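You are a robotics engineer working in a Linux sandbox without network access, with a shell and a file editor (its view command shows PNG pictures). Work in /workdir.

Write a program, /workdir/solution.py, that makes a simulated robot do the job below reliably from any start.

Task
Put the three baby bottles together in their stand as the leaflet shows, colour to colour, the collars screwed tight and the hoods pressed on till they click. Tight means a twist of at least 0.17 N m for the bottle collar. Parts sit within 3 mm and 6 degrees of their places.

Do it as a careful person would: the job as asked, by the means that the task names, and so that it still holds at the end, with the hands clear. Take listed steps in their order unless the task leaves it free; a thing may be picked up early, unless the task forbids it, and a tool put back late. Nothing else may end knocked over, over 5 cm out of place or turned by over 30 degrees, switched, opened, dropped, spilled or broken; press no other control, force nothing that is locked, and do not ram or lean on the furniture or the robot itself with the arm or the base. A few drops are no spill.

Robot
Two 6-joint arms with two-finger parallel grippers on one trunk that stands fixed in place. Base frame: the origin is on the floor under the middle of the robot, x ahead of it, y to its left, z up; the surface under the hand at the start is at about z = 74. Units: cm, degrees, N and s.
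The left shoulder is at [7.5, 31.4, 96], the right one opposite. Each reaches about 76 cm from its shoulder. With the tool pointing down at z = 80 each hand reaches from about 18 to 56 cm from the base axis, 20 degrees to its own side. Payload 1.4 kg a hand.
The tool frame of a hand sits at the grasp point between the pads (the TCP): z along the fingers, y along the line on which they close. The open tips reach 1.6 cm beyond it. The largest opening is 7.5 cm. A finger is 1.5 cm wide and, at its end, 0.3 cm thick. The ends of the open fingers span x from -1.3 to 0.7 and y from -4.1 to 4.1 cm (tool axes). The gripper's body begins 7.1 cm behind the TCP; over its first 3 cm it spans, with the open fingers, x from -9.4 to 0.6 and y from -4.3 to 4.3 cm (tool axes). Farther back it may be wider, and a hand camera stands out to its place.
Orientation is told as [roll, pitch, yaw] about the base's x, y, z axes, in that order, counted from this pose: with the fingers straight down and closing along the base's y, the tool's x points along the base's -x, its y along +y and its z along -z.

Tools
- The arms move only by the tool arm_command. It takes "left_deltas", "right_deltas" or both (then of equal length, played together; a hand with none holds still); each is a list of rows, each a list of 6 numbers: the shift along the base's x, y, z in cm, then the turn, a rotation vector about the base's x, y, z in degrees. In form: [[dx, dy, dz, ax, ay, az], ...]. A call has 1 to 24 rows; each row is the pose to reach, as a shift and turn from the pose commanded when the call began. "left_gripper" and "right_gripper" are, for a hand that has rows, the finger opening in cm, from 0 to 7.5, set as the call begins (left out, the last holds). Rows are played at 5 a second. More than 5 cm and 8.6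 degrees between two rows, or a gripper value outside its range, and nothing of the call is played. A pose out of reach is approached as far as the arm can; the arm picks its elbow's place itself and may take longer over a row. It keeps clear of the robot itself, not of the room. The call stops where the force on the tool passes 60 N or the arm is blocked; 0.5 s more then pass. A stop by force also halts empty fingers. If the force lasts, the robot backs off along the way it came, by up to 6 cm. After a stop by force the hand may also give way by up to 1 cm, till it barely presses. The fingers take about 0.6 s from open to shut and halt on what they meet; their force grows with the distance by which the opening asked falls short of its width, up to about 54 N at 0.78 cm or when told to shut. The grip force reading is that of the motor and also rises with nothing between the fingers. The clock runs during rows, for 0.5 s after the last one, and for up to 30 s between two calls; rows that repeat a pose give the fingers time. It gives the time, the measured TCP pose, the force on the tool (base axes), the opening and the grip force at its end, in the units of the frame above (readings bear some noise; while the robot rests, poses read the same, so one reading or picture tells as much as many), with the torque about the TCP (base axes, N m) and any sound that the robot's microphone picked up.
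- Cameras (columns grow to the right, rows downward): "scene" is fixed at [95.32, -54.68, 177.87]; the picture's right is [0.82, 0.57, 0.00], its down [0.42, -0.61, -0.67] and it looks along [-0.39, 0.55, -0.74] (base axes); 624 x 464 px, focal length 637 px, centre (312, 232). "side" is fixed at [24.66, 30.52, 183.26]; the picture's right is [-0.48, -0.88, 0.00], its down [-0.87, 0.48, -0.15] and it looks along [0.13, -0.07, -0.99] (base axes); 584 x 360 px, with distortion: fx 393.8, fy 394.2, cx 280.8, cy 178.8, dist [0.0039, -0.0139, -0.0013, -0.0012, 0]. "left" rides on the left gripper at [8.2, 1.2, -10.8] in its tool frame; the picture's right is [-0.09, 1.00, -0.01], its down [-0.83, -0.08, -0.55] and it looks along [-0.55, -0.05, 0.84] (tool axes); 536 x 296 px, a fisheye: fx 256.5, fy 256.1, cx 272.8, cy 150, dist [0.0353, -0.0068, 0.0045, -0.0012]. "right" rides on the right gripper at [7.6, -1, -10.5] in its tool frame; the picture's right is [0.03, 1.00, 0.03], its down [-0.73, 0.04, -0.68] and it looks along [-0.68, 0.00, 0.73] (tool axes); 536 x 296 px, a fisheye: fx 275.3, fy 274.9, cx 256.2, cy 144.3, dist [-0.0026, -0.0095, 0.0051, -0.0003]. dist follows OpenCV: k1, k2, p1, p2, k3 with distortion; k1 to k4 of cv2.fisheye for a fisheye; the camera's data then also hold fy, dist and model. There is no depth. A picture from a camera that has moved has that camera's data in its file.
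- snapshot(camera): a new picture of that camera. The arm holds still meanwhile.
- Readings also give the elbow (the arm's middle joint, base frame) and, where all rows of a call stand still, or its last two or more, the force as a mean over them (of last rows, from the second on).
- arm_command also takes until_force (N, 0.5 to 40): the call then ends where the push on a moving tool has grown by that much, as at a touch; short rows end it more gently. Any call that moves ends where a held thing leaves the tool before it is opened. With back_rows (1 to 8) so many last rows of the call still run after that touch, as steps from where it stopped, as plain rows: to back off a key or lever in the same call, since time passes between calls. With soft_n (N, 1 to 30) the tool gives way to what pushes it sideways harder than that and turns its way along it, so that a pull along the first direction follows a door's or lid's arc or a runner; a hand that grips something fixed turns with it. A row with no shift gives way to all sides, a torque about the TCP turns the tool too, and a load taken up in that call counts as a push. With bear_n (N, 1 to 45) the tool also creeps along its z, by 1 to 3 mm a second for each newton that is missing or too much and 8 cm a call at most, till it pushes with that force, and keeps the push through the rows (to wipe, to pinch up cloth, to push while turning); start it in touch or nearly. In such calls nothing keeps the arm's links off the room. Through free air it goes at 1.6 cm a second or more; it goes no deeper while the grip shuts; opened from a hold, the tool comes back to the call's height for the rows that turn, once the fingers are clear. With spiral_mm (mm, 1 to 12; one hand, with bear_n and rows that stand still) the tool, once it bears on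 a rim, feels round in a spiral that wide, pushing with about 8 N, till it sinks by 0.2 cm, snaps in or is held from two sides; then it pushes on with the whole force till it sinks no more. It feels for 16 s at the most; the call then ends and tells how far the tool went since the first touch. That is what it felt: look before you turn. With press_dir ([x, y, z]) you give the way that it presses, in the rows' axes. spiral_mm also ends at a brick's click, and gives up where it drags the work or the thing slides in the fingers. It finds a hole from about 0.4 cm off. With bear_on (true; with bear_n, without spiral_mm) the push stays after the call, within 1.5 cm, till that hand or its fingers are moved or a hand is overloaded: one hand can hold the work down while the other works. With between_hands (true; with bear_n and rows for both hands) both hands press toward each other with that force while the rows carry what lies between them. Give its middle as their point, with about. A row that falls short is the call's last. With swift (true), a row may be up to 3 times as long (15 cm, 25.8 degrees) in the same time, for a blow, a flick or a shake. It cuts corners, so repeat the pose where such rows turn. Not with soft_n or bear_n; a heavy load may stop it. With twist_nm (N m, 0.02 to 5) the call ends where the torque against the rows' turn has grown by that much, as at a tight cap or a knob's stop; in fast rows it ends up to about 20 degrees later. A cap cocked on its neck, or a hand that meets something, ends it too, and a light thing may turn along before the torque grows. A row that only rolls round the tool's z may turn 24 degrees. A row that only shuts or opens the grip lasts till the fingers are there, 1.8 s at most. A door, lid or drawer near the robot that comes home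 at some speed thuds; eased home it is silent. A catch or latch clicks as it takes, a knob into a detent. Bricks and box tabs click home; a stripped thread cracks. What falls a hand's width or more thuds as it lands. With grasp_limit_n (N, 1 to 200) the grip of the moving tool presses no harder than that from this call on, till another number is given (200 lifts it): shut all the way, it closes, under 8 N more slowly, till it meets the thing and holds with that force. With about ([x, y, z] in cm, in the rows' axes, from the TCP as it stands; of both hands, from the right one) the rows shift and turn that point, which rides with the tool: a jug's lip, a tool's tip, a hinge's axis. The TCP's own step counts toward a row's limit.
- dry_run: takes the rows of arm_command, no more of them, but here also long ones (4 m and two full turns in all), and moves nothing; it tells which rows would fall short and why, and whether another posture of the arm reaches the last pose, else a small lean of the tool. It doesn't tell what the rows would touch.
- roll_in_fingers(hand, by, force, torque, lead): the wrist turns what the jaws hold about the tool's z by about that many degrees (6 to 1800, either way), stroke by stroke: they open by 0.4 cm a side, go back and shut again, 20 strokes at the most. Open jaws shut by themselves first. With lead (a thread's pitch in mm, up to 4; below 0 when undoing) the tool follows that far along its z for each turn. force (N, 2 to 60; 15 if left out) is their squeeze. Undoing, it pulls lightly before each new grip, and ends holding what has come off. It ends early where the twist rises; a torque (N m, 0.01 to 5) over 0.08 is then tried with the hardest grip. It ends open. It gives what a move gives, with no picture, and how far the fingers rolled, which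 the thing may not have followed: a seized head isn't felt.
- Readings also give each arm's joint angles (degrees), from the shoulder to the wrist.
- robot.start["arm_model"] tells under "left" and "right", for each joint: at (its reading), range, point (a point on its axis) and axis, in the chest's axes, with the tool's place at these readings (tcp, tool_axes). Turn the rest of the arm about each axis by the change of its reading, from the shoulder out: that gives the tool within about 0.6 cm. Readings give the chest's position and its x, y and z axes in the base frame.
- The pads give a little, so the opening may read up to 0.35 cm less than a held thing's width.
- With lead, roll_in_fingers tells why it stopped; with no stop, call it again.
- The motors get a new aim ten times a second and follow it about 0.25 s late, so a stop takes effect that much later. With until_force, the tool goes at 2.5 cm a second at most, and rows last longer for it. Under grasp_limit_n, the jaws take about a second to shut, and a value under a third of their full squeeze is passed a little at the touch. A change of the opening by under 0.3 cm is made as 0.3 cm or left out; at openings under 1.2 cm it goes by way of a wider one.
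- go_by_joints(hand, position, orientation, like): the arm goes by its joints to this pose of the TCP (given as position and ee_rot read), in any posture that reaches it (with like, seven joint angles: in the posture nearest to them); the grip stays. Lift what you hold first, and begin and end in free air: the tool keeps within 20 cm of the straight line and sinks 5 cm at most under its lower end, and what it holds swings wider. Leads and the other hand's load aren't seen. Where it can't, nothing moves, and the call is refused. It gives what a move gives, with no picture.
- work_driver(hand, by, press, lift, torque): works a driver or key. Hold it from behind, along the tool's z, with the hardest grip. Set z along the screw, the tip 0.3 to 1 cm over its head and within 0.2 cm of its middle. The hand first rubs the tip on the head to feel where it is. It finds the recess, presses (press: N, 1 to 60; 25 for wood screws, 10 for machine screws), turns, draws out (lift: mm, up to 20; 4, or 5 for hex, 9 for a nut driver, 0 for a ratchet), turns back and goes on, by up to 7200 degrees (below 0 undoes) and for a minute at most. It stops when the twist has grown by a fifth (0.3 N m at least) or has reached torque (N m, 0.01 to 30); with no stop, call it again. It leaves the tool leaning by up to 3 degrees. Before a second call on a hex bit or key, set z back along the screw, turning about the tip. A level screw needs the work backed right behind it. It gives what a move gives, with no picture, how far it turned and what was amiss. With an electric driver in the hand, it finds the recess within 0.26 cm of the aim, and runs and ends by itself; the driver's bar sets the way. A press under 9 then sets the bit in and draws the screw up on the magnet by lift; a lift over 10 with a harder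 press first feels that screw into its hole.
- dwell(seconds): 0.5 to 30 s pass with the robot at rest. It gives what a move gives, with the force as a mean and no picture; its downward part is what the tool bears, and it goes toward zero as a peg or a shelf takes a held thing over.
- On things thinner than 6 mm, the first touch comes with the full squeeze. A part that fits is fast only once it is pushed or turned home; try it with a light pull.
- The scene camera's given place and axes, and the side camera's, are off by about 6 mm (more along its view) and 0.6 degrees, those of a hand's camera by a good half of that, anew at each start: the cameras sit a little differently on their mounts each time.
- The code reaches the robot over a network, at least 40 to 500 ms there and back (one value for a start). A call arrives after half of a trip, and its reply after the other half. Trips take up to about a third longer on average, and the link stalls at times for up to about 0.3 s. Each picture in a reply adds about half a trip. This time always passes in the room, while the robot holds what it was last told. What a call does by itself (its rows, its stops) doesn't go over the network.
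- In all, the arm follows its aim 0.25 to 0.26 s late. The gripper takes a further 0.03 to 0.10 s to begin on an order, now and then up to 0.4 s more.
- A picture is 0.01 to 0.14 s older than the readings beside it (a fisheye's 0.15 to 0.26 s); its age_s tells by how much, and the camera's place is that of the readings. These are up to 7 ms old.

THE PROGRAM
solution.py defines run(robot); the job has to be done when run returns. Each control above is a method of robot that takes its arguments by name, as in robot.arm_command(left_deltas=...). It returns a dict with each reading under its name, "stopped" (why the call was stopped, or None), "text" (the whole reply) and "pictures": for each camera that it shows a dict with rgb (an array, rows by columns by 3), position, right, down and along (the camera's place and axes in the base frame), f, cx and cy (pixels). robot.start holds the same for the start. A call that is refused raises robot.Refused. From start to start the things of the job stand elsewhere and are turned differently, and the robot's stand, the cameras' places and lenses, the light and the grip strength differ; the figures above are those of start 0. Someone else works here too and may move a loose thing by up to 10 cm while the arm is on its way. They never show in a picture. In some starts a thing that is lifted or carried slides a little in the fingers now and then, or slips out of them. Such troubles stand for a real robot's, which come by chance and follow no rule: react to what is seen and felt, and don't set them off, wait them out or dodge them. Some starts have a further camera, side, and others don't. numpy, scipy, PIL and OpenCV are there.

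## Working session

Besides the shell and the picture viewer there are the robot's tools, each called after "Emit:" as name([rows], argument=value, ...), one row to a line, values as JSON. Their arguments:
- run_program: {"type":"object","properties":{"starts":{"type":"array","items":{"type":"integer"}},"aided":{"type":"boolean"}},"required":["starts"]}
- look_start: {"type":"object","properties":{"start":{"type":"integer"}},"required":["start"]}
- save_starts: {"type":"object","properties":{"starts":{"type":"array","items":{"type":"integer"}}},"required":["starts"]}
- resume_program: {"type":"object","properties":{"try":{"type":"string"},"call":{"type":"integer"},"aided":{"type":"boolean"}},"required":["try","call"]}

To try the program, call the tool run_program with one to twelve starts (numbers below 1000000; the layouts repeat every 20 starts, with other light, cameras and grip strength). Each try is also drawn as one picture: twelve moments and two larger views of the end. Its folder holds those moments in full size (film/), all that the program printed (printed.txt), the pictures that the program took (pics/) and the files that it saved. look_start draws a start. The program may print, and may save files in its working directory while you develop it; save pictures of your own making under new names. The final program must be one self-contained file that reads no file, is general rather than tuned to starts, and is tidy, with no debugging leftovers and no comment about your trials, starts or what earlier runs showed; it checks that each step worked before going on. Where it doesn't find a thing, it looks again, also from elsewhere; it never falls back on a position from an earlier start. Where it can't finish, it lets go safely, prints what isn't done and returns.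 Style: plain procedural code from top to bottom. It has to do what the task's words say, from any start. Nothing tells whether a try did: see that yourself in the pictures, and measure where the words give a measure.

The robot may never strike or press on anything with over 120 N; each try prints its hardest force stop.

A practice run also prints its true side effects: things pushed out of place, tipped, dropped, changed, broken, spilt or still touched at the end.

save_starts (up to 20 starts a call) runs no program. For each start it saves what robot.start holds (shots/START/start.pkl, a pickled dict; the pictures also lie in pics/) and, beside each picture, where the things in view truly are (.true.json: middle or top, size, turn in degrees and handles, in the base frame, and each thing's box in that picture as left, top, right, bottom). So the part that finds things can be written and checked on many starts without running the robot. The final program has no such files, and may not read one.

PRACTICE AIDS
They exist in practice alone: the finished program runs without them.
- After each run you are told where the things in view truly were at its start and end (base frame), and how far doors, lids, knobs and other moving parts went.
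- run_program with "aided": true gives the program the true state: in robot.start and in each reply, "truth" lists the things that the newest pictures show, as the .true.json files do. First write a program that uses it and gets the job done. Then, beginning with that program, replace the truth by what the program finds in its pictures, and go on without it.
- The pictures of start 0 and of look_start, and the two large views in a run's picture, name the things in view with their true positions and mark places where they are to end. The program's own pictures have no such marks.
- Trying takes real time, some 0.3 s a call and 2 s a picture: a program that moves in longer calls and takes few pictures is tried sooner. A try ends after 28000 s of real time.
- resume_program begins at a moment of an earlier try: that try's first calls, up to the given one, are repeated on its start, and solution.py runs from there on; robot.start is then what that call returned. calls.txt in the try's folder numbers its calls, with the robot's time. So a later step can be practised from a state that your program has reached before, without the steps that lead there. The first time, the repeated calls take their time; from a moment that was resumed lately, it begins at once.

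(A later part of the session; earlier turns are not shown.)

View /workdir/tmp/scenes0.png

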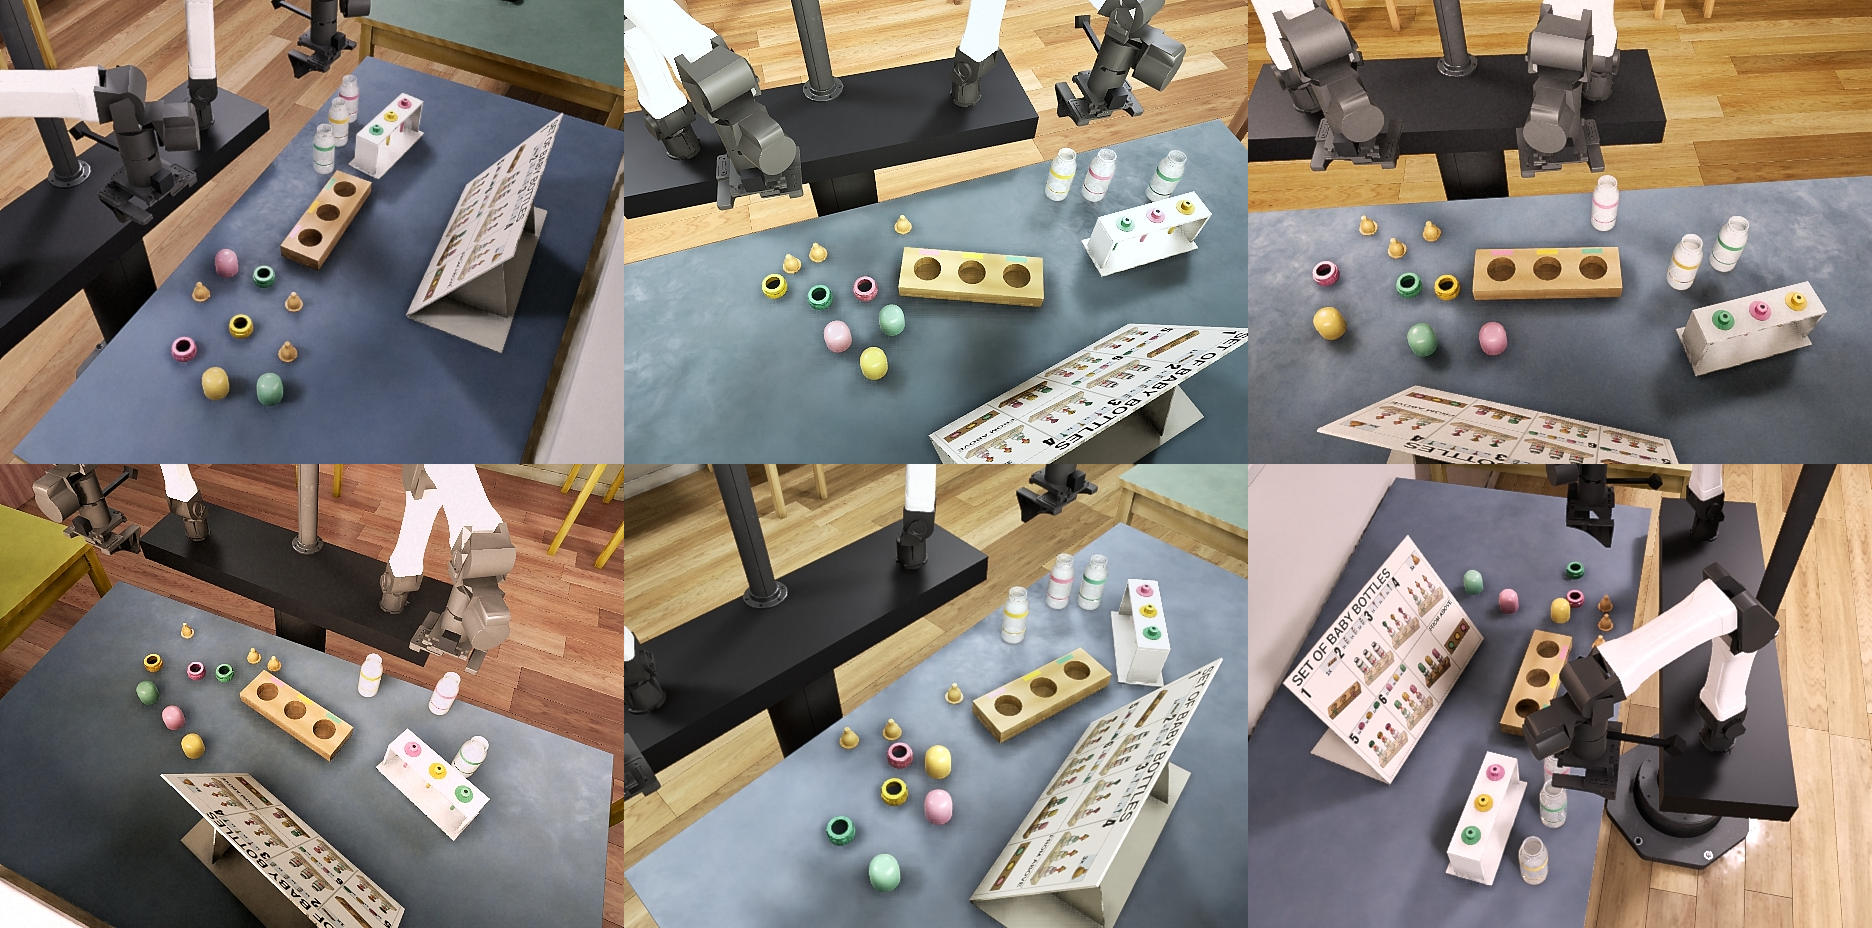

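View /workdir/tmp/scenes1.png

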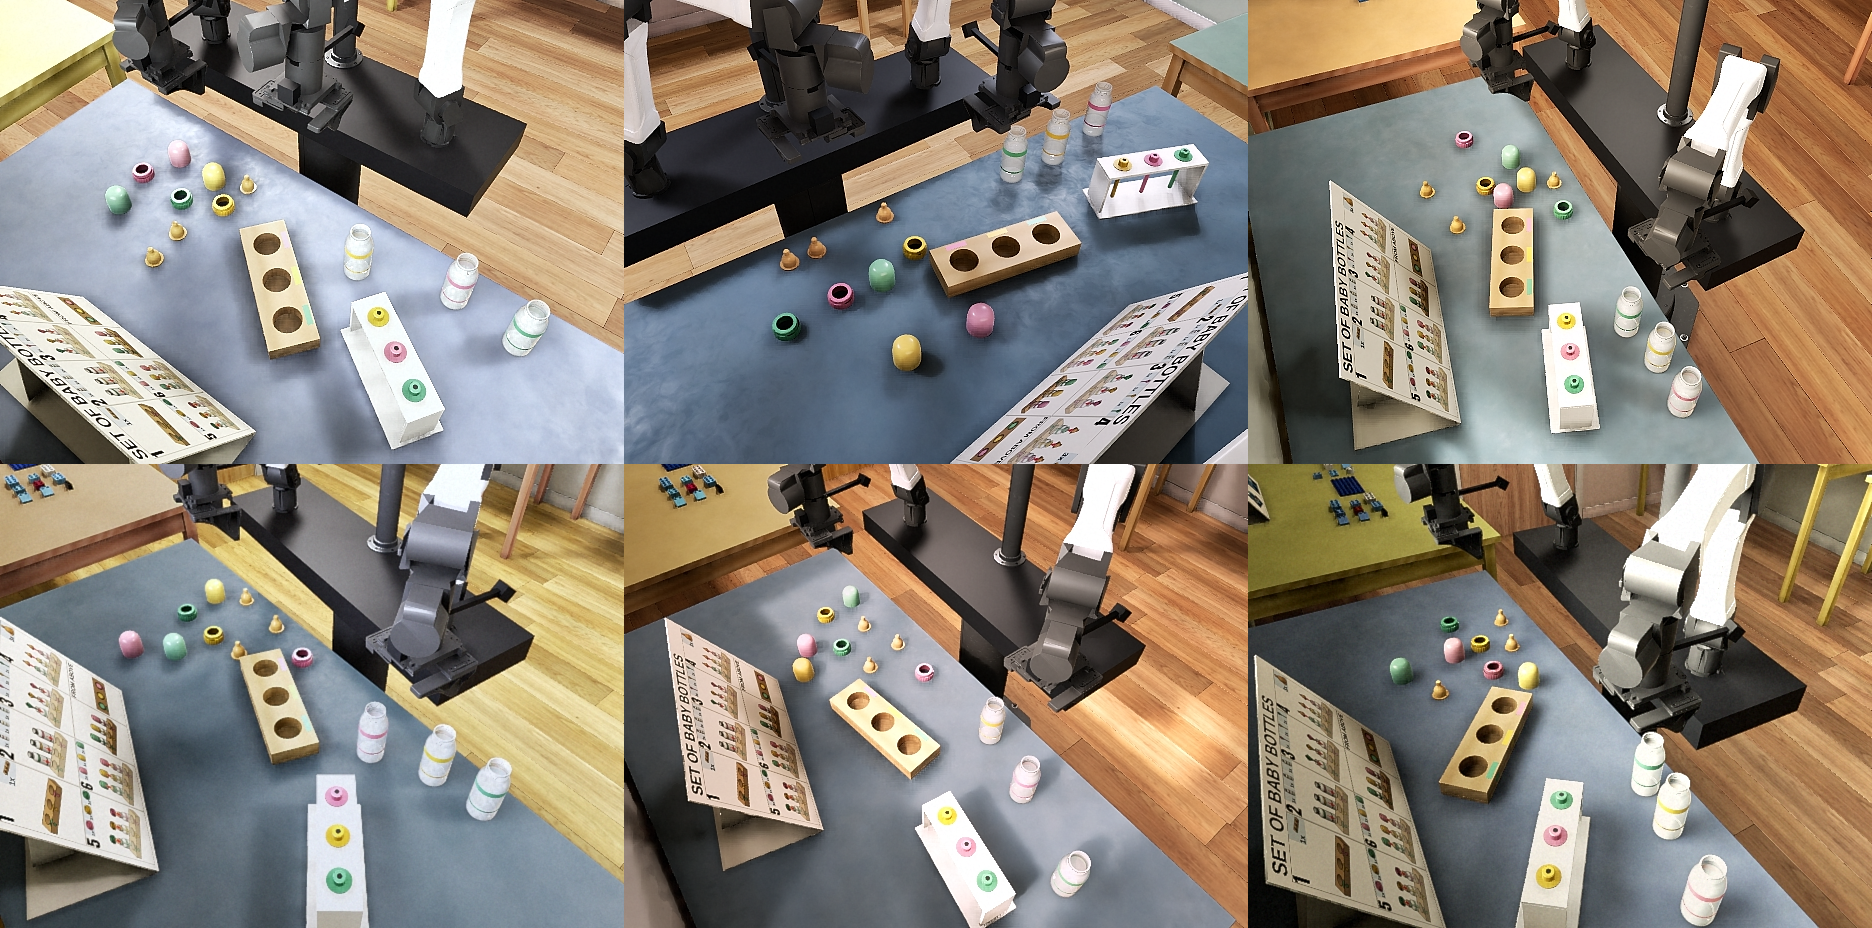

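View /workdir/tmp/scenes2.png

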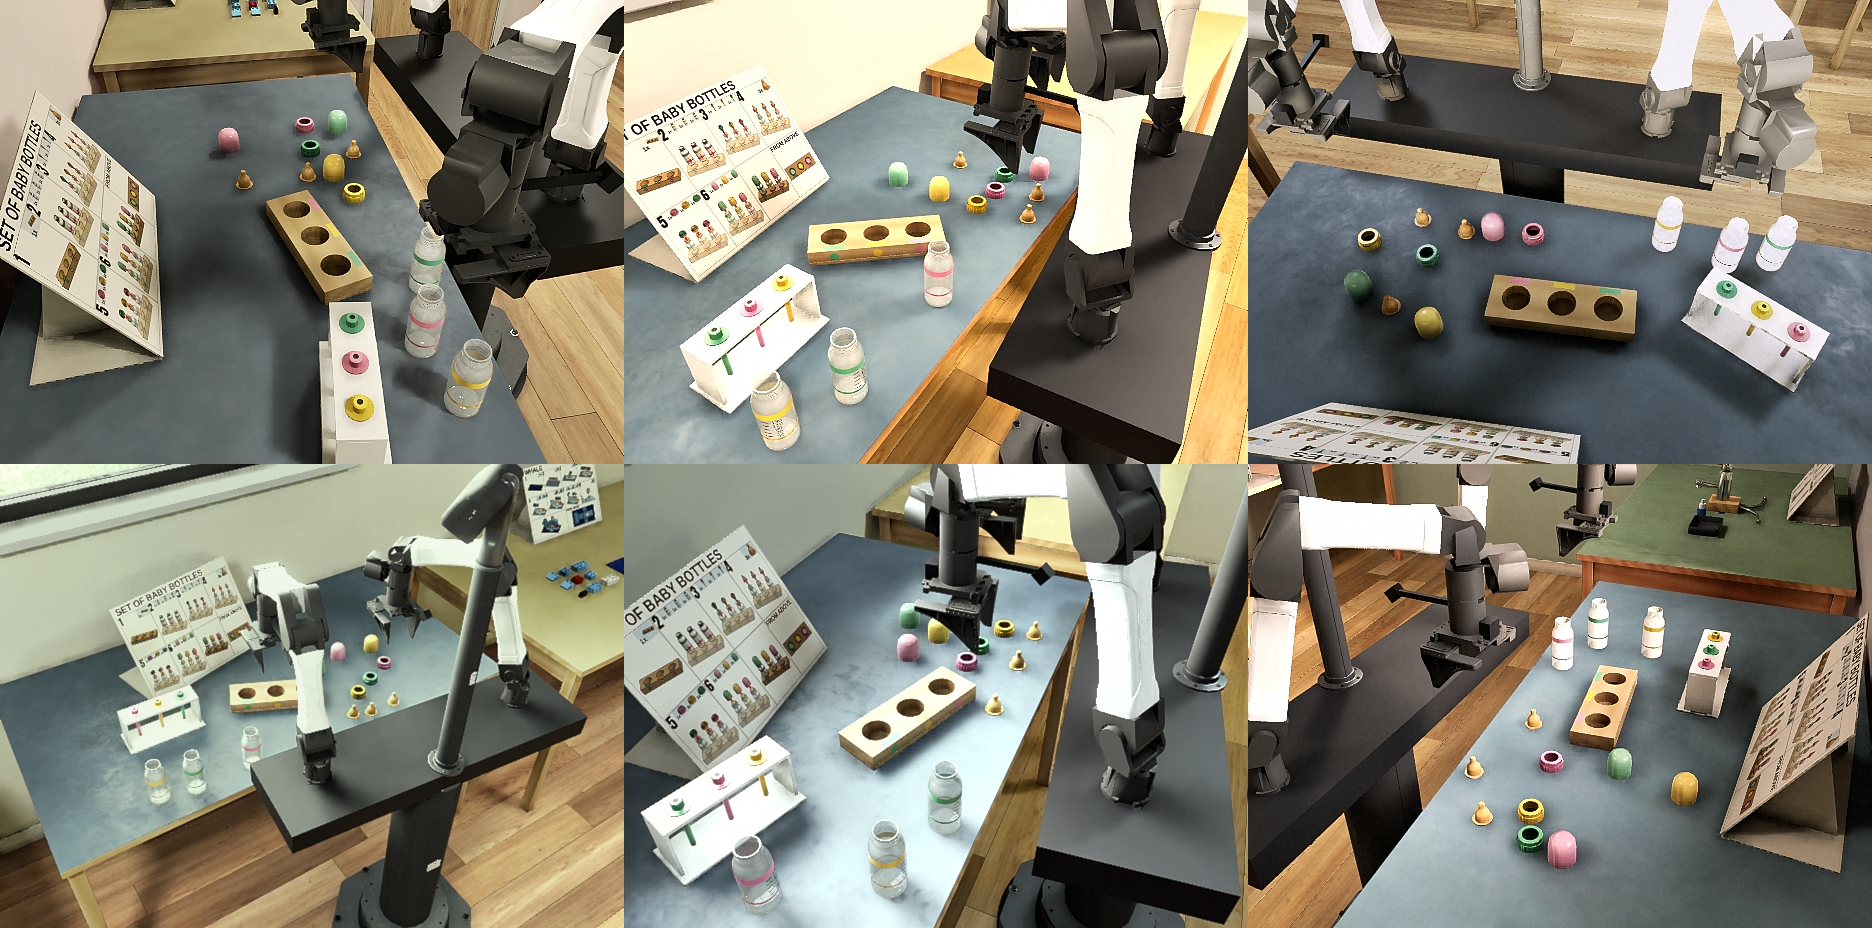

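```bash
cd /workdir; cat > tmp/lay.py <<'E'
import json,glob,pickle,numpy as np,os
for s in range(20):
    if not os.path.exists(f'shots/{s}'): continue
    d=pickle.load(open(f'shots/{s}/start.pkl','rb'))
    th={}
    for f in glob.glob(f'shots/{s}/pics/*.true.json'):
        for t in json.load(open(f))['things']:
            th[(t['name'],tuple(t['centre']))]=t
    print('==',s,list(d['pictures']),'L',d['left_position'],d['left_ee_rot'],'R',d['right_position'],d['right_ee_rot'],'chest',d['chest position'], d['chest axes'][0])
    names=sorted(set(k[0] for k in th))
    for n in names:
        print('   ',n,[ (tuple(t['centre']),t['yaw'],t['tilt']) if n=='bottle stand' or t['tilt'] else tuple(t['centre']) for k,t in th.items() if k[0]==n], set(tuple(t['size']) for k,t in th.items() if k[0]==n))
E
python3 tmp/lay.py
```

```text
== 0 ['scene', 'right', 'left', 'side'] L [22.73, 50.48, 96.48] [0.7, 0.7, 0.2] R [27.06, -6.74, 101.53] [0.9, -1.8, 0.1] chest [-0.0, -0.01, 96.01] [1.0, 0.0, 0.0]
    bottle collar [(41.1, 8.1, 75.0), (44.9, -4.2, 75.0), (39.3, -14.4, 75.0)] {(4.6, 4.6, 2.1)}
    bottle hood [(58.0, -12.2, 76.4), (49.3, -16.9, 76.4), (33.0, 5.9, 76.4)] {(4.6, 4.6, 4.8)}
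    bottle stand [((43.0, 29.2, 75.7), -83.0, 0)] {(27.0, 9.0, 3.4)}
    latex teat [(55.7, -3.7, 75.9), (33.0, -2.4, 75.9), (50.0, 6.3, 75.9)] {(3.6, 3.6, 3.8)}
    vent tube [(40.9, 52.7, 80.4), (41.1, 59.2, 80.4), (41.3, 65.7, 80.4)] {(3.6, 3.6, 9.9)}
    vented baby bottle [(31.9, 44.2, 80.1), (29.1, 54.9, 80.1), (25.9, 64.5, 80.1)] {(5.1, 5.1, 12.2)}
== 1 ['scene', 'right', 'left', 'side'] L [25.96, 46.28, 96.79] [0.2, 0.9, 0.2] R [30.2, -13.08, 96.98] [-0.1, 1.3, 0.5] chest [0.01, 0.01, 96.0] [1.0, -0.0002, 0.0]
    bottle collar [(41.3, -9.3, 75.4), (36.6, -17.4, 75.4), (41.7, -0.7, 75.4)] {(4.6, 4.6, 2.1)}
    bottle hood [(50.0, 2.7, 76.8), (57.2, -2.2, 76.8), (50.6, -7.4, 76.8)] {(4.6, 4.6, 4.8)}
    bottle stand [((45.0, 19.5, 76.0), -111.0, 0)] {(27.0, 9.0, 3.4)}
    latex teat [(29.0, 9.8, 76.2), (31.1, -8.3, 76.2), (32.4, -13.7, 76.2)] {(3.6, 3.6, 3.8)}
    vent tube [(46.3, 48.8, 80.8), (45.7, 61.8, 80.8), (46.0, 55.3, 80.8)] {(3.6, 3.6, 9.9)}
    vented baby bottle [(35.1, 65.5, 80.4), (28.7, 44.3, 80.4), (31.0, 52.0, 80.4)] {(5.1, 5.1, 12.2)}
== 2 ['scene', 'right', 'left', 'side'] L [34.66, 19.41, 95.84] [0.3, -0.6, -0.1] R [31.44, -11.13, 95.91] [0.6, -0.4, 0.3] chest [-0.0, 0.01, 95.99] [1.0, -0.0004, 0.0]
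    bottle collar [(44.8, -8.7, 74.3), (45.8, -1.6, 74.3), (41.2, -24.6, 74.3)] {(4.6, 4.6, 2.1)}
    bottle hood [(56.5, -5.1, 75.7), (52.3, -21.5, 75.7), (57.2, 7.0, 75.7)] {(4.6, 4.6, 4.8)}
    bottle stand [((44.4, 17.1, 75.0), -93.0, 0)] {(27.0, 9.0, 3.4)}
    latex teat [(32.7, -5.5, 75.2), (36.3, -11.9, 75.2), (30.4, -18.3, 75.2)] {(3.6, 3.6, 3.8)}
    vent tube [(60.4, 44.5, 79.7), (57.9, 57.2, 79.7), (59.1, 50.9, 79.7)] {(3.6, 3.6, 9.9)}
    vented baby bottle [(43.1, 51.1, 79.4), (46.5, 42.1, 79.4), (31.9, 29.2, 79.4)] {(5.1, 5.1, 12.2)}
== 3 ['scene', 'right', 'left', 'side'] L [25.62, 47.2, 99.42] [1.2, 0.6, 0.4] R [30.67, -30.14, 99.5] [-0.7, -0.5, 0.6] chest [-0.0, -0.0, 95.99] [1.0, 0.0, 0.0]
    bottle collar [(38.4, -1.4, 75.4), (44.3, -19.5, 75.4), (41.2, -8.2, 75.4)] {(4.6, 4.6, 2.1)}
    bottle hood [(52.7, -14.2, 76.8), (59.4, 4.1, 76.8), (55.5, -4.3, 76.8)] {(4.6, 4.6, 4.8)}
    bottle stand [((41.1, 20.5, 76.1), -100.0, 0)] {(27.0, 9.0, 3.4)}
    latex teat [(30.0, 8.3, 76.3), (30.3, 2.3, 76.3), (31.4, -18.3, 76.3)] {(3.6, 3.6, 3.8)}
    vent tube [(46.2, 60.8, 80.8), (44.0, 54.7, 80.8), (41.7, 48.6, 80.8)] {(3.6, 3.6, 9.9)}
    vented baby bottle [(35.4, 60.2, 80.5), (25.5, 32.8, 80.5), (22.1, 50.4, 80.5)] {(5.1, 5.1, 12.2)}
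== 4 ['scene', 'right', 'left', 'side'] L [22.3, 50.42, 96.88] [0.6, 0.7, 0.4] R [29.24, -41.67, 96.84] [-0.8, 0.6, -0.3] chest [-0.01, 0.01, 95.98] [1.0, 0.0, 0.0]
    bottle collar [(43.4, -17.4, 75.5), (43.6, -6.3, 75.5), (38.3, -0.7, 75.5)] {(4.6, 4.6, 2.1)}
    bottle hood [(54.2, -16.8, 76.8), (44.5, 3.0, 76.8), (51.2, -3.0, 76.8)] {(4.6, 4.6, 4.8)}
    bottle stand [((45.9, 29.1, 76.1), -100.0, 0)] {(27.0, 9.0, 3.4)}
    latex teat [(34.2, 16.6, 76.3), (32.9, 1.9, 76.3), (29.0, -5.3, 76.3)] {(3.6, 3.6, 3.8)}
    vent tube [(54.1, 50.0, 80.9), (49.8, 55.0, 80.9), (45.6, 59.9, 80.9)] {(3.6, 3.6, 9.9)}
    vented baby bottle [(33.9, 59.2, 80.5), (29.8, 38.1, 80.5), (28.8, 54.0, 80.5)] {(5.1, 5.1, 12.2)}
== 5 ['scene', 'right', 'left', 'side'] L [25.99, 46.32, 97.34] [0.3, 0.8, 0.2] R [29.8, -14.82, 97.43] [0.6, 0.0, 0.2] chest [0.01, 0.01, 96.0] [1.0, -0.0003, 0.0]
    bottle collar [(37.2, -24.4, 75.9), (32.0, 7.0, 75.9), (36.6, -14.3, 75.9)] {(4.6, 4.6, 2.1)}
    bottle hood [(62.4, -16.6, 77.3), (39.7, -9.0, 77.3), (52.6, -10.9, 77.3)] {(4.6, 4.6, 4.8)}
    bottle stand [((42.7, 12.9, 76.6), -99.0, 0)] {(27.0, 9.0, 3.4)}
    latex teat [(29.6, 0.0, 76.8), (28.6, -6.9, 76.8), (28.9, -13.2, 76.8)] {(3.6, 3.6, 3.8)}
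    vent tube [(49.9, 53.7, 81.3), (48.7, 47.3, 81.3), (47.5, 40.9, 81.3)] {(3.6, 3.6, 9.9)}
    vented baby bottle [(36.3, 44.2, 81.0), (38.8, 55.6, 81.0), (36.3, 36.7, 81.0)] {(5.1, 5.1, 12.2)}
== 6 ['scene', 'right', 'left', 'side'] L [28.69, 16.98, 100.47] [-0.6, 0.0, -0.2] R [30.98, -12.18, 96.11] [1.0, -0.2, 0.1] chest [-0.01, 0.0, 95.99] [1.0, 0.0, 0.0]
    bottle collar [(42.6, -8.8, 74.5), (38.7, -0.4, 74.5), (42.1, -21.0, 74.5)] {(4.6, 4.6, 2.1)}
    bottle hood [(51.1, -18.5, 75.9), (34.5, -6.8, 75.9), (33.9, -17.8, 75.9)] {(4.6, 4.6, 4.8)}
    bottle stand [((47.7, 21.3, 75.2), -129.0, 0)] {(27.0, 9.0, 3.4)}
    latex teat [(56.6, -2.6, 75.4), (31.4, 0.1, 75.4), (49.3, -3.4, 75.4)] {(3.6, 3.6, 3.8)}
    vent tube [(53.9, 52.7, 79.9), (46.6, 41.9, 79.9), (50.3, 47.3, 79.9)] {(3.6, 3.6, 9.9)}
    vented baby bottle [(31.7, 62.1, 79.6), (35.3, 30.9, 79.6), (30.0, 48.9, 79.6)] {(5.1, 5.1, 12.2)}
== 7 ['scene', 'right', 'left', 'side'] L [35.2, 24.5, 95.84] [-0.1, -1.1, 0.0] R [26.81, -6.35, 98.94] [0.1, -0.8, 0.1] chest [-0.0, 0.0, 95.99] [1.0, 0.0004, 0.0]
    bottle collar [(39.5, -21.2, 74.4), (37.3, 6.3, 74.4), (39.1, -10.6, 74.4)] {(4.6, 4.6, 2.1)}
    bottle hood [(40.0, -2.7, 75.8), (55.7, -7.4, 75.8), (57.6, 6.1, 75.8)] {(4.6, 4.6, 4.8)}
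    bottle stand [((48.4, 19.2, 75.0), -103.0, 0)] {(27.0, 9.0, 3.4)}
    latex teat [(26.3, 6.2, 75.2), (26.7, -9.3, 75.2), (26.4, -14.8, 75.2)] {(3.6, 3.6, 3.8)}
    vent tube [(54.2, 59.2, 79.8), (49.2, 47.1, 79.8), (51.7, 53.2, 79.8)] {(3.6, 3.6, 9.9)}
    vented baby bottle [(31.3, 35.3, 79.4), (32.1, 46.7, 79.4), (30.0, 61.6, 79.4)] {(5.1, 5.1, 12.2)}
== 9 ['scene', 'right', 'left', 'side'] L [26.24, 46.6, 100.44] [0.5, 0.3, 0.0] R [30.25, -14.26, 97.27] [0.4, -0.6, 0.3] chest [0.01, -0.0, 96.0] [1.0, -0.0001, 0.0]
    bottle collar [(30.1, 6.9, 75.7), (43.2, -8.6, 75.7), (41.4, -26.6, 75.7)] {(4.6, 4.6, 2.1)}
    bottle hood [(33.8, -14.1, 77.1), (33.9, -5.1, 77.1), (41.1, -2.8, 77.1)] {(4.6, 4.6, 4.8)}
    bottle stand [((47.2, 15.3, 76.4), -116.0, 0)] {(27.0, 9.0, 3.4)}
    latex teat [(27.6, -2.5, 76.6), (54.1, -0.1, 76.6), (56.4, -13.9, 76.6)] {(3.6, 3.6, 3.8)}
    vent tube [(51.6, 51.2, 81.1), (46.7, 39.2, 81.1), (49.2, 45.2, 81.1)] {(3.6, 3.6, 9.9)}
    vented baby bottle [(33.5, 40.8, 80.8), (32.3, 50.3, 80.8), (33.3, 60.1, 80.8)] {(5.1, 5.1, 12.2)}
== 10 ['scene', 'right', 'left', 'side'] L [24.52, 48.37, 96.76] [0.5, 1.0, 0.2] R [31.6, -10.38, 96.84] [0.2, -0.1, 0.6] chest [-0.02, 0.01, 96.0] [1.0, 0.0004, 0.0]
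    bottle collar [(43.0, -14.9, 75.3), (41.2, -3.7, 75.3), (28.0, 13.8, 75.3)] {(4.6, 4.6, 2.1)}
    bottle hood [(50.6, -3.6, 76.7), (34.1, -17.8, 76.7), (58.5, -9.6, 76.7)] {(4.6, 4.6, 4.8)}
    bottle stand [((39.7, 22.9, 76.0), -105.0, 0)] {(27.0, 9.0, 3.4)}
    latex teat [(27.3, 1.0, 76.2), (28.3, -12.3, 76.2), (38.9, 4.5, 76.2)] {(3.6, 3.6, 3.8)}
    vent tube [(52.2, 62.5, 80.7), (48.7, 57.1, 80.7), (45.1, 51.6, 80.7)] {(3.6, 3.6, 9.9)}
    vented baby bottle [(22.0, 61.9, 80.4), (24.4, 52.3, 80.4), (30.8, 42.2, 80.4)] {(5.1, 5.1, 12.2)}
== 11 ['scene', 'right', 'left', 'side'] L [26.28, 46.52, 99.84] [0.9, 0.7, 0.3] R [35.03, -18.29, 96.24] [0.8, -0.5, 0.1] chest [-0.01, -0.01, 95.98] [1.0, 0.0, 0.0]
    bottle collar [(45.0, -7.3, 74.7), (42.7, -20.7, 74.7), (32.6, 12.2, 74.7)] {(4.6, 4.6, 2.1)}
    bottle hood [(33.6, -22.2, 76.1), (56.9, -5.1, 76.1), (52.4, -12.1, 76.1)] {(4.6, 4.6, 4.8)}
    bottle stand [((49.7, 20.5, 75.3), -80.0, 0)] {(27.0, 9.0, 3.4)}
    latex teat [(32.4, -0.2, 75.5), (36.0, -11.3, 75.5), (42.4, 2.4, 75.5)] {(3.6, 3.6, 3.8)}
    vent tube [(54.8, 61.8, 80.1), (53.3, 48.9, 80.1), (54.0, 55.3, 80.1)] {(3.6, 3.6, 9.9)}
    vented baby bottle [(41.0, 68.7, 79.7), (31.1, 35.8, 79.7), (35.0, 50.5, 79.7)] {(5.1, 5.1, 12.2)}
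== 12 ['scene', 'right', 'left', 'side'] L [26.56, 45.83, 95.73] [0.6, 0.9, 0.0] R [34.96, -18.81, 95.86] [1.0, -0.9, 0.0] chest [-0.01, 0.01, 96.0] [1.0, 0.0, 0.0]
    bottle collar [(42.5, -23.2, 74.3), (38.3, -11.7, 74.3), (39.0, -0.7, 74.3)] {(4.6, 4.6, 2.1)}
    bottle hood [(58.2, -8.0, 75.7), (33.1, 6.0, 75.7), (45.1, -10.4, 75.7)] {(4.6, 4.6, 4.8)}
    bottle stand [((47.5, 20.5, 75.0), -131.0, 0)] {(27.0, 9.0, 3.4)}
    latex teat [(52.1, 1.3, 75.2), (31.4, -8.2, 75.2), (29.8, -19.7, 75.2)] {(3.6, 3.6, 3.8)}
    vent tube [(44.3, 45.3, 79.7), (51.6, 56.1, 79.7), (47.9, 50.7, 79.7)] {(3.6, 3.6, 9.9)}
    vented baby bottle [(25.8, 42.2, 79.4), (27.3, 51.5, 79.4), (31.6, 65.5, 79.4)] {(5.1, 5.1, 12.2)}
== 13 ['scene', 'right', 'left', 'side'] L [31.15, 54.05, 95.89] [1.2, -0.5, 0.2] R [32.13, -8.99, 95.79] [1.1, -0.4, 0.2] chest [0.01, -0.0, 96.0] [1.0, 0.0, 0.0]
    bottle collar [(41.3, -11.4, 74.2), (36.2, 7.5, 74.2), (40.3, -22.3, 74.2)] {(4.6, 4.6, 2.1)}
    bottle hood [(32.6, -19.9, 75.6), (38.3, -0.9, 75.6), (59.5, -17.5, 75.6)] {(4.6, 4.6, 4.8)}
    bottle stand [((47.6, 21.5, 74.9), -78.0, 0)] {(27.0, 9.0, 3.4)}
    latex teat [(44.0, -1.5, 75.1), (31.8, -7.9, 75.1), (58.0, -1.8, 75.1)] {(3.6, 3.6, 3.8)}
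    vent tube [(48.4, 48.0, 79.6), (51.1, 60.8, 79.6), (49.7, 54.4, 79.6)] {(3.6, 3.6, 9.9)}
    vented baby bottle [(31.5, 35.0, 79.3), (34.6, 57.5, 79.3), (36.6, 46.9, 79.3)] {(5.1, 5.1, 12.2)}
== 14 ['scene', 'right', 'left', 'side'] L [26.49, 7.6, 97.3] [0.4, -0.8, 0.0] R [29.07, -16.18, 102.86] [0.6, 0.2, 0.2] chest [-0.01, 0.01, 96.01] [1.0, 0.0, 0.0]
    bottle collar [(38.4, -19.8, 75.8), (39.0, -4.7, 75.8), (37.6, -12.0, 75.8)] {(4.6, 4.6, 2.1)}
    bottle hood [(60.6, -6.0, 77.2), (48.8, -4.9, 77.2), (31.1, -24.6, 77.2)] {(4.6, 4.6, 4.8)}
    bottle stand [((51.5, 17.5, 76.5), -144.0, 0)] {(27.0, 9.0, 3.4)}
    latex teat [(27.3, -5.8, 76.7), (28.4, -15.0, 76.7), (50.7, -20.4, 76.7)] {(3.6, 3.6, 3.8)}
    vent tube [(53.2, 56.0, 81.2), (52.3, 43.0, 81.2), (52.7, 49.5, 81.2)] {(3.6, 3.6, 9.9)}
    vented baby bottle [(35.7, 49.1, 80.9), (40.1, 59.6, 80.9), (33.3, 25.1, 80.9)] {(5.1, 5.1, 12.2)}
== 15 ['scene', 'right', 'left', 'side'] L [27.27, 44.7, 96.46] [0.5, 0.9, 0.3] R [30.68, -29.97, 96.5] [0.6, -0.5, -0.1] chest [-0.01, 0.0, 96.0] [1.0, 0.0, 0.0]
    bottle collar [(41.2, -10.8, 75.0), (39.8, -24.0, 75.0), (31.5, 8.7, 75.0)] {(4.6, 4.6, 2.1)}
    bottle hood [(51.1, -20.8, 76.4), (55.9, -4.9, 76.4), (32.1, 0.2, 76.4)] {(4.6, 4.6, 4.8)}
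    bottle stand [((47.8, 18.1, 75.6), -86.0, 0)] {(27.0, 9.0, 3.4)}
    latex teat [(33.2, -5.3, 75.8), (53.4, -13.7, 75.8), (32.2, -15.4, 75.8)] {(3.6, 3.6, 3.8)}
    vent tube [(43.3, 46.1, 80.4), (46.2, 51.9, 80.4), (49.1, 57.7, 80.4)] {(3.6, 3.6, 9.9)}
    vented baby bottle [(28.0, 56.2, 80.0), (27.5, 35.2, 80.0), (30.3, 47.5, 80.0)] {(5.1, 5.1, 12.2)}
== 16 ['scene', 'right', 'left', 'side'] L [35.82, 26.84, 97.01] [-0.6, -0.4, -0.1] R [32.06, -8.92, 97.06] [0.7, 0.0, 0.2] chest [-0.01, -0.0, 95.99] [1.0, 0.0, 0.0]
    bottle collar [(41.5, -6.5, 75.5), (37.5, 0.0, 75.5), (46.2, -14.4, 75.5)] {(4.6, 4.6, 2.1)}
    bottle hood [(52.4, 6.2, 76.9), (55.4, -15.0, 76.9), (56.4, -3.2, 76.9)] {(4.6, 4.6, 4.8)}
    bottle stand [((46.4, 23.0, 76.1), -109.0, 0)] {(27.0, 9.0, 3.4)}
    latex teat [(30.4, 5.6, 76.3), (29.1, 0.5, 76.3), (30.0, -7.7, 76.3)] {(3.6, 3.6, 3.8)}
    vent tube [(49.0, 50.4, 80.9), (48.4, 56.9, 80.9), (47.9, 63.3, 80.9)] {(3.6, 3.6, 9.9)}
    vented baby bottle [(24.4, 55.3, 80.5), (25.5, 64.6, 80.5), (25.7, 39.1, 80.5)] {(5.1, 5.1, 12.2)}
== 17 ['scene', 'right', 'left', 'side'] L [31.52, 11.84, 95.71] [0.1, -0.8, 0.0] R [32.8, -22.03, 95.77] [0.8, -0.6, 0.1] chest [0.0, 0.01, 96.0] [1.0, 0.0, 0.0]
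    bottle collar [(37.3, -14.1, 74.2), (33.5, -22.3, 74.2), (38.4, -7.7, 74.2)] {(4.6, 4.6, 2.1)}
    bottle hood [(55.0, -19.4, 75.6), (47.1, -15.7, 75.6), (51.2, -7.3, 75.6)] {(4.6, 4.6, 4.8)}
    bottle stand [((43.9, 12.5, 74.9), -116.0, 0)] {(27.0, 9.0, 3.4)}
    latex teat [(29.7, 4.6, 75.1), (28.1, -10.7, 75.1), (26.7, -22.9, 75.1)] {(3.6, 3.6, 3.8)}
    vent tube [(65.4, 49.6, 79.6), (59.9, 37.8, 79.6), (62.6, 43.7, 79.6)] {(3.6, 3.6, 9.9)}
    vented baby bottle [(31.1, 33.5, 79.3), (35.6, 46.3, 79.3), (51.5, 53.9, 79.3)] {(5.1, 5.1, 12.2)}
== 18 ['scene', 'right', 'left', 'side'] L [24.61, 48.42, 102.74] [1.1, 0.4, 0.3] R [26.77, -6.1, 99.6] [-0.1, -0.7, 0.1] chest [-0.0, -0.0, 96.01] [1.0, 0.0, 0.0]
    bottle collar [(45.5, -14.9, 75.9), (42.6, -9.0, 75.9), (40.1, 4.8, 75.9)] {(4.6, 4.6, 2.1)}
    bottle hood [(52.7, 8.4, 77.3), (65.8, 6.7, 77.3), (51.6, -15.8, 77.3)] {(4.6, 4.6, 4.8)}
    bottle stand [((43.2, 26.5, 76.6), -81.0, 0)] {(27.0, 9.0, 3.4)}
    latex teat [(31.0, 15.6, 76.8), (27.6, -3.2, 76.8), (35.4, -13.3, 76.8)] {(3.6, 3.6, 3.8)}
    vent tube [(60.7, 44.3, 81.3), (60.2, 50.8, 81.3), (61.2, 37.9, 81.3)] {(3.6, 3.6, 9.9)}
    vented baby bottle [(30.4, 53.9, 81.0), (44.5, 55.1, 81.0), (26.5, 40.6, 81.0)] {(5.1, 5.1, 12.2)}
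== 19 ['scene', 'right', 'left', 'side'] L [26.16, 46.24, 95.8] [0.6, 1.0, 0.3] R [30.36, -14.04, 96.04] [0.9, -0.4, 0.0] chest [-0.0, 0.0, 95.99] [1.0, 0.0, 0.0]
    bottle collar [(39.9, -10.5, 74.5), (37.6, -20.2, 74.5), (33.4, 5.8, 74.5)] {(4.6, 4.6, 2.1)}
    bottle hood [(55.6, 9.0, 75.9), (43.5, -4.4, 75.9), (56.9, -6.3, 75.9)] {(4.6, 4.6, 4.8)}
    bottle stand [((47.2, 18.6, 75.1), -90.0, 0)] {(27.0, 9.0, 3.4)}
    latex teat [(37.8, 10.7, 75.3), (30.9, -5.4, 75.3), (30.2, -17.1, 75.3)] {(3.6, 3.6, 3.8)}
    vent tube [(57.9, 47.1, 79.9), (56.2, 60.0, 79.9), (57.1, 53.5, 79.9)] {(3.6, 3.6, 9.9)}
    vented baby bottle [(35.1, 41.9, 79.5), (41.7, 56.9, 79.5), (27.6, 58.9, 79.5)] {(5.1, 5.1, 12.2)}
```

Emit:
look_start(start=14)

```text
t: 0.0
left_position: [26.49, 7.6, 97.3]
left_ee_rot: [0.4, -0.8, 0.0]
left_force: [-0.1, 0.6, 1.0]
left_moment: [0.04, 0.04, -0.03]
left_gripper_width: 7.5
left_grip_force: 0.3
left_joint angles: [42.4, 13.4, 0.0, 91.0, 75.2, 90.8, 42.4]
left_elbow: [12.01, 24.49, 121.69]
right_position: [29.07, -16.18, 102.86]
right_ee_rot: [0.6, 0.2, 0.2]
right_force: [-0.1, -1.7, -0.8]
right_moment: [0.02, 0.01, 0.01]
right_gripper_width: 7.5
right_grip_force: 0.1
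right_joint angles: [26.4, 8.6, 0.0, 84.3, 87.0, 89.4, 26.2]
right_elbow: [11.3, -27.4, 122.08]
chest position: [-0.01, 0.01, 96.01]
chest axes: [[1.0, 0.0, 0.0], [0.0, 1.0, 0.0], [0.0, 0.0, 1.0]]
pictures: runs/002_start14/pics/000_scene.png, runs/002_start14/pics/000_right.png, runs/002_start14/pics/000_left.png, runs/002_start14/pics/000_side.png
```

```bash
cd /workdir; python3 -c "
import cv2,numpy as np,glob
ims=[cv2.imread(f'shots/{i}/pics/000_side.png') for i in range(20) if i!=8]
print([i.shape for i in ims])
for k in range(0,19,9):
    g=[cv2.resize(i,(584,360)) for i in ims[k:k+9]]
    while len(g)<9: g.append(np.zeros_like(g[0]))
    cv2.imwrite(f'tmp/sides{k//9}.png',np.vstack([np.hstack(g[:3]),np.hstack(g[3:6]),np.hstack(g[6:])]))
a=cv2.imread('shots/14/pics/000_scene.png')[50:300,0:230]
cv2.imwrite('tmp/leaf.png',cv2.resize(a,None,fx=5,fy=5,interpolation=cv2.INTER_CUBIC))
"
```

```text
[(360, 584, 3), (360, 584, 3), (360, 584, 3), (360, 584, 3), (360, 584, 3), (360, 584, 3), (360, 584, 3), (360, 584, 3), (360, 584, 3), (360, 584, 3), (360, 584, 3), (360, 584, 3), (360, 584, 3), (360, 584, 3), (360, 584, 3), (360, 584, 3), (360, 584, 3), (360, 584, 3), (360, 584, 3)]
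```

View /workdir/tmp/sides0.png

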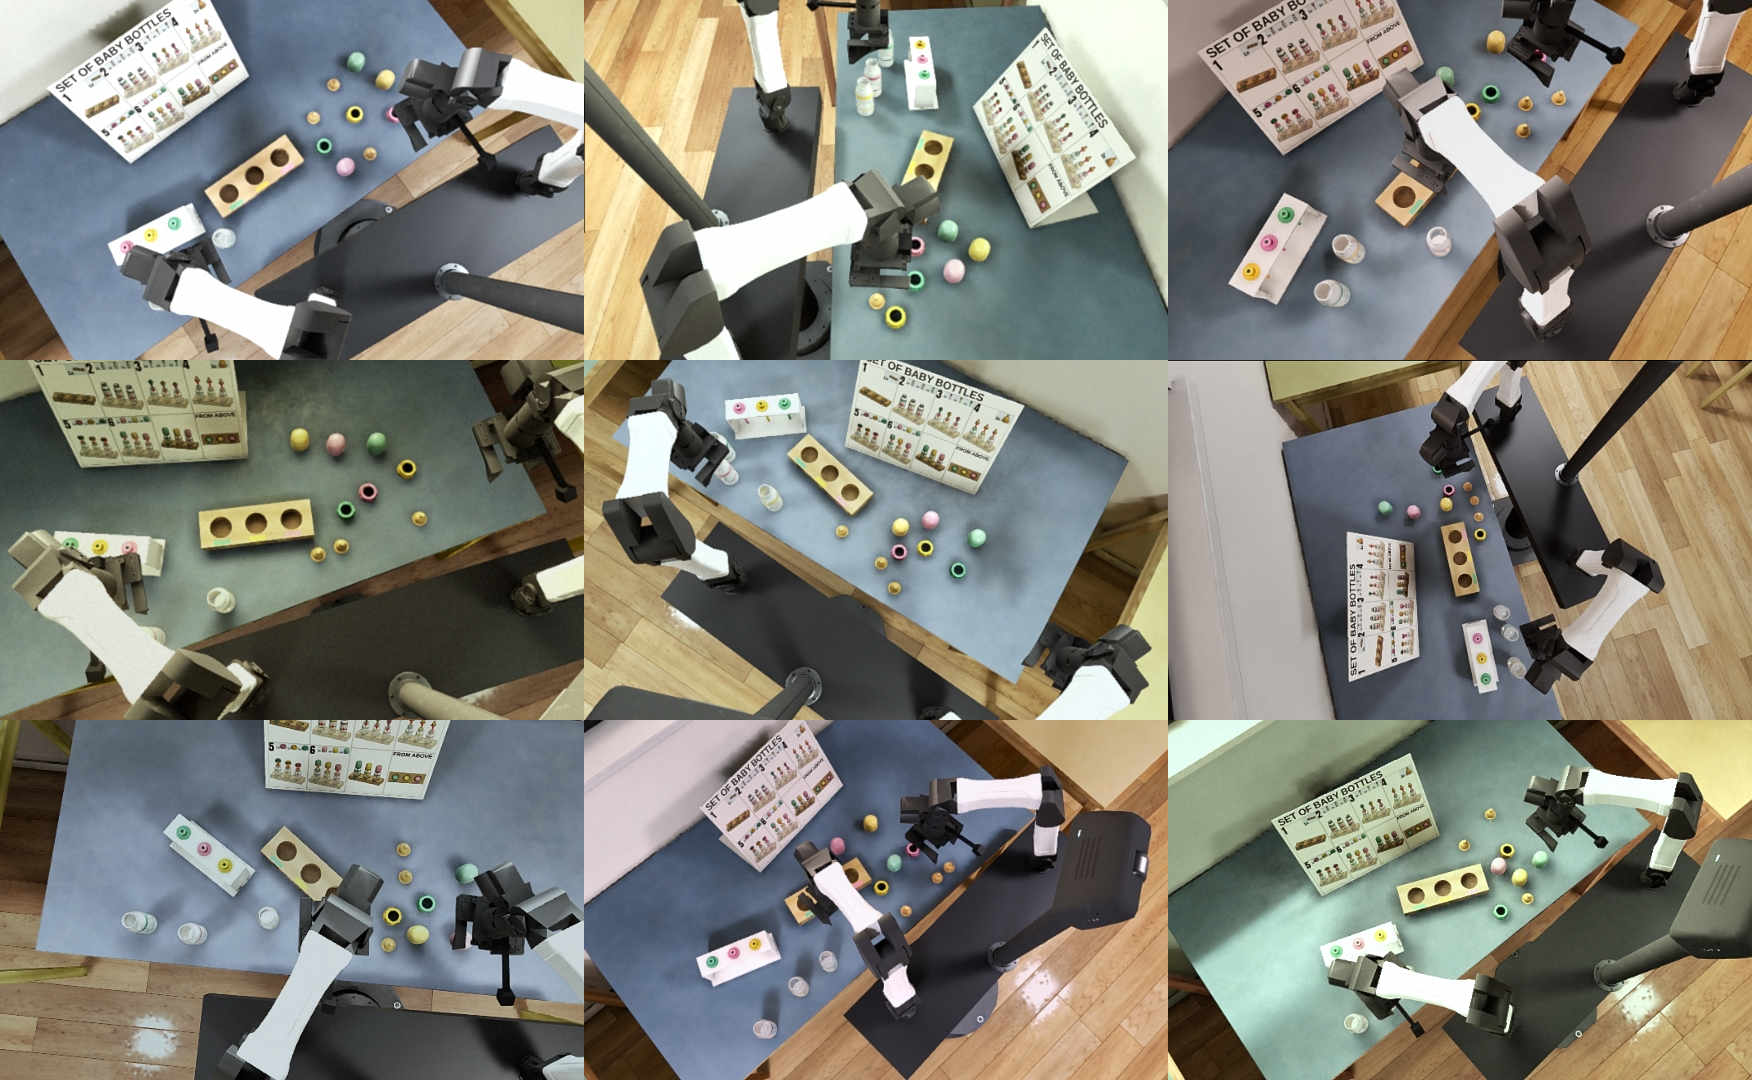

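View /workdir/tmp/leaf.png

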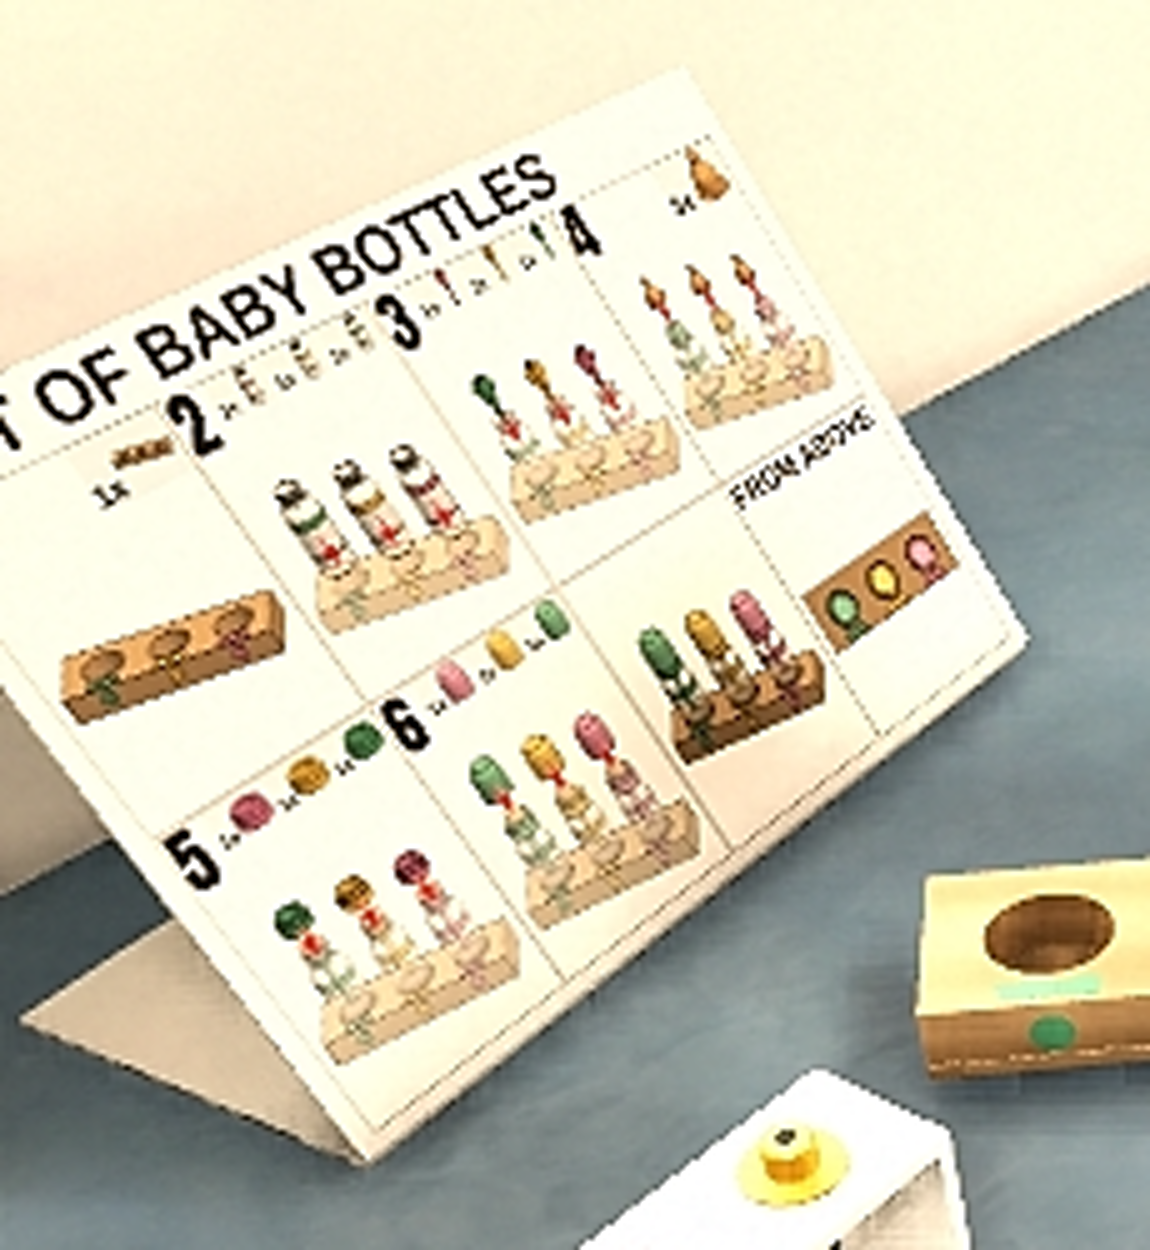

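```bash
cd /workdir; mkdir -p dev; cat > dev/base0.py <<'E'
import numpy as np, cv2, pickle, time, os
from scipy.spatial.transform import Rotation as Rot
R0=np.diag([-1.,1,-1])
def rot_of(e): return Rot.from_euler('xyz',e,degrees=True).as_matrix()@R0
LOG=[]
class Arm:
    pass
def slim(r):
    return {k:v for k,v in r.items()}
def init(robot):
    global S,CMD,RB
    RB=robot; S=robot.start
    CMD={h:[np.array(S[h+'_position'],float),rot_of(S[h+'_ee_rot'])] for h in('left','right')}
def rows_to(h,p,R,step=4.0,ang=8.0,hold=0):
    p0,Ra=CMD[h]
    d=np.array(p,float)-p0; w=Rot.from_matrix(R@Ra.T).as_rotvec(degrees=True)
    n=int(max(1,np.ceil(np.linalg.norm(d)/step),np.ceil(np.linalg.norm(w)/ang)))
    return [list(d*k/n)+list(w*k/n) for k in list(range(1,n+1))+[n]*hold]
def move(h,p,R=None,grip=None,step=4.0,hold=0,**kw):
    global S
    if R is None: R=CMD[h][1]
    rows=rows_to(h,p,R,step,hold=hold)
    a={h+'_deltas':rows}
    if grip is not None: a[h+'_gripper']=grip
    t=time.time()
    S=RB.arm_command(**a,**kw)
    CMD[h]=[np.array(p,float),R]
    print('move',h,np.round(p,2),'->',S[h+'_position'],S[h+'_ee_rot'],S[h+'_force'],S['stopped'],'t',S['t'],list(S.get('pictures',{})),'%.1f'%(time.time()-t))
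    LOG.append(('move',h,np.array(p),R,S))
    return S
def snap(c):
    t=time.time()
    r=RB.snapshot(camera=c); LOG.append(('snap',c,r)); print('snap',c,r.get('t'),'%.1f'%(time.time()-t)); return r
def save():
    pickle.dump(LOG,open('log.pkl','wb'))
E
cat dev/base0.py > solution.py; cat >> solution.py <<'E'
def run(robot):
    init(robot)
    print(os.getcwd(), os.listdir('.'), [a for a in dir(robot) if not a.startswith('_')])
    r=move('left',[30,40,105],rot_of([0,0,0]))
    print(r['text']); print(list(r))
    r=snap('left'); print(r['text']); print(list(r))
    move('left',[43,29,100]); snap('left')
    move('left',[43,29,90]); snap('left')
    move('left',[43,29,84]); snap('left')
    move('left',[43,29,100])
    move('left',[52,29,104],rot_of([0,-25,0])); snap('left')
    move('left',[41,52.7,98],rot_of([0,0,0])); snap('left')
    move('left',[41,52.7,89]); snap('left')
    move('left',[41,52.7,100])
    move('left',[31.9,44.2,100]); snap('left')
    move('left',[31.9,44.2,90]); snap('left')
    move('left',[31.9,44.2,102])
    move('right',[42,-4,95],rot_of([0,0,0])); snap('right')
    move('right',[44.9,-4.2,85]); snap('right')
    move('right',[44.9,-4.2,80]); snap('right')
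    move('right',[44.9,-4.2,86]);
    move('right',[33,-2.4,86]); snap('right')
    move('right',[33,-2.4,81]); snap('right')
    move('right',[33,-2.4,88]);
    move('right',[33,5.9,83]); snap('right')
    move('right',[33,0,100]);
    save()
E
```

```text
(no output)
```

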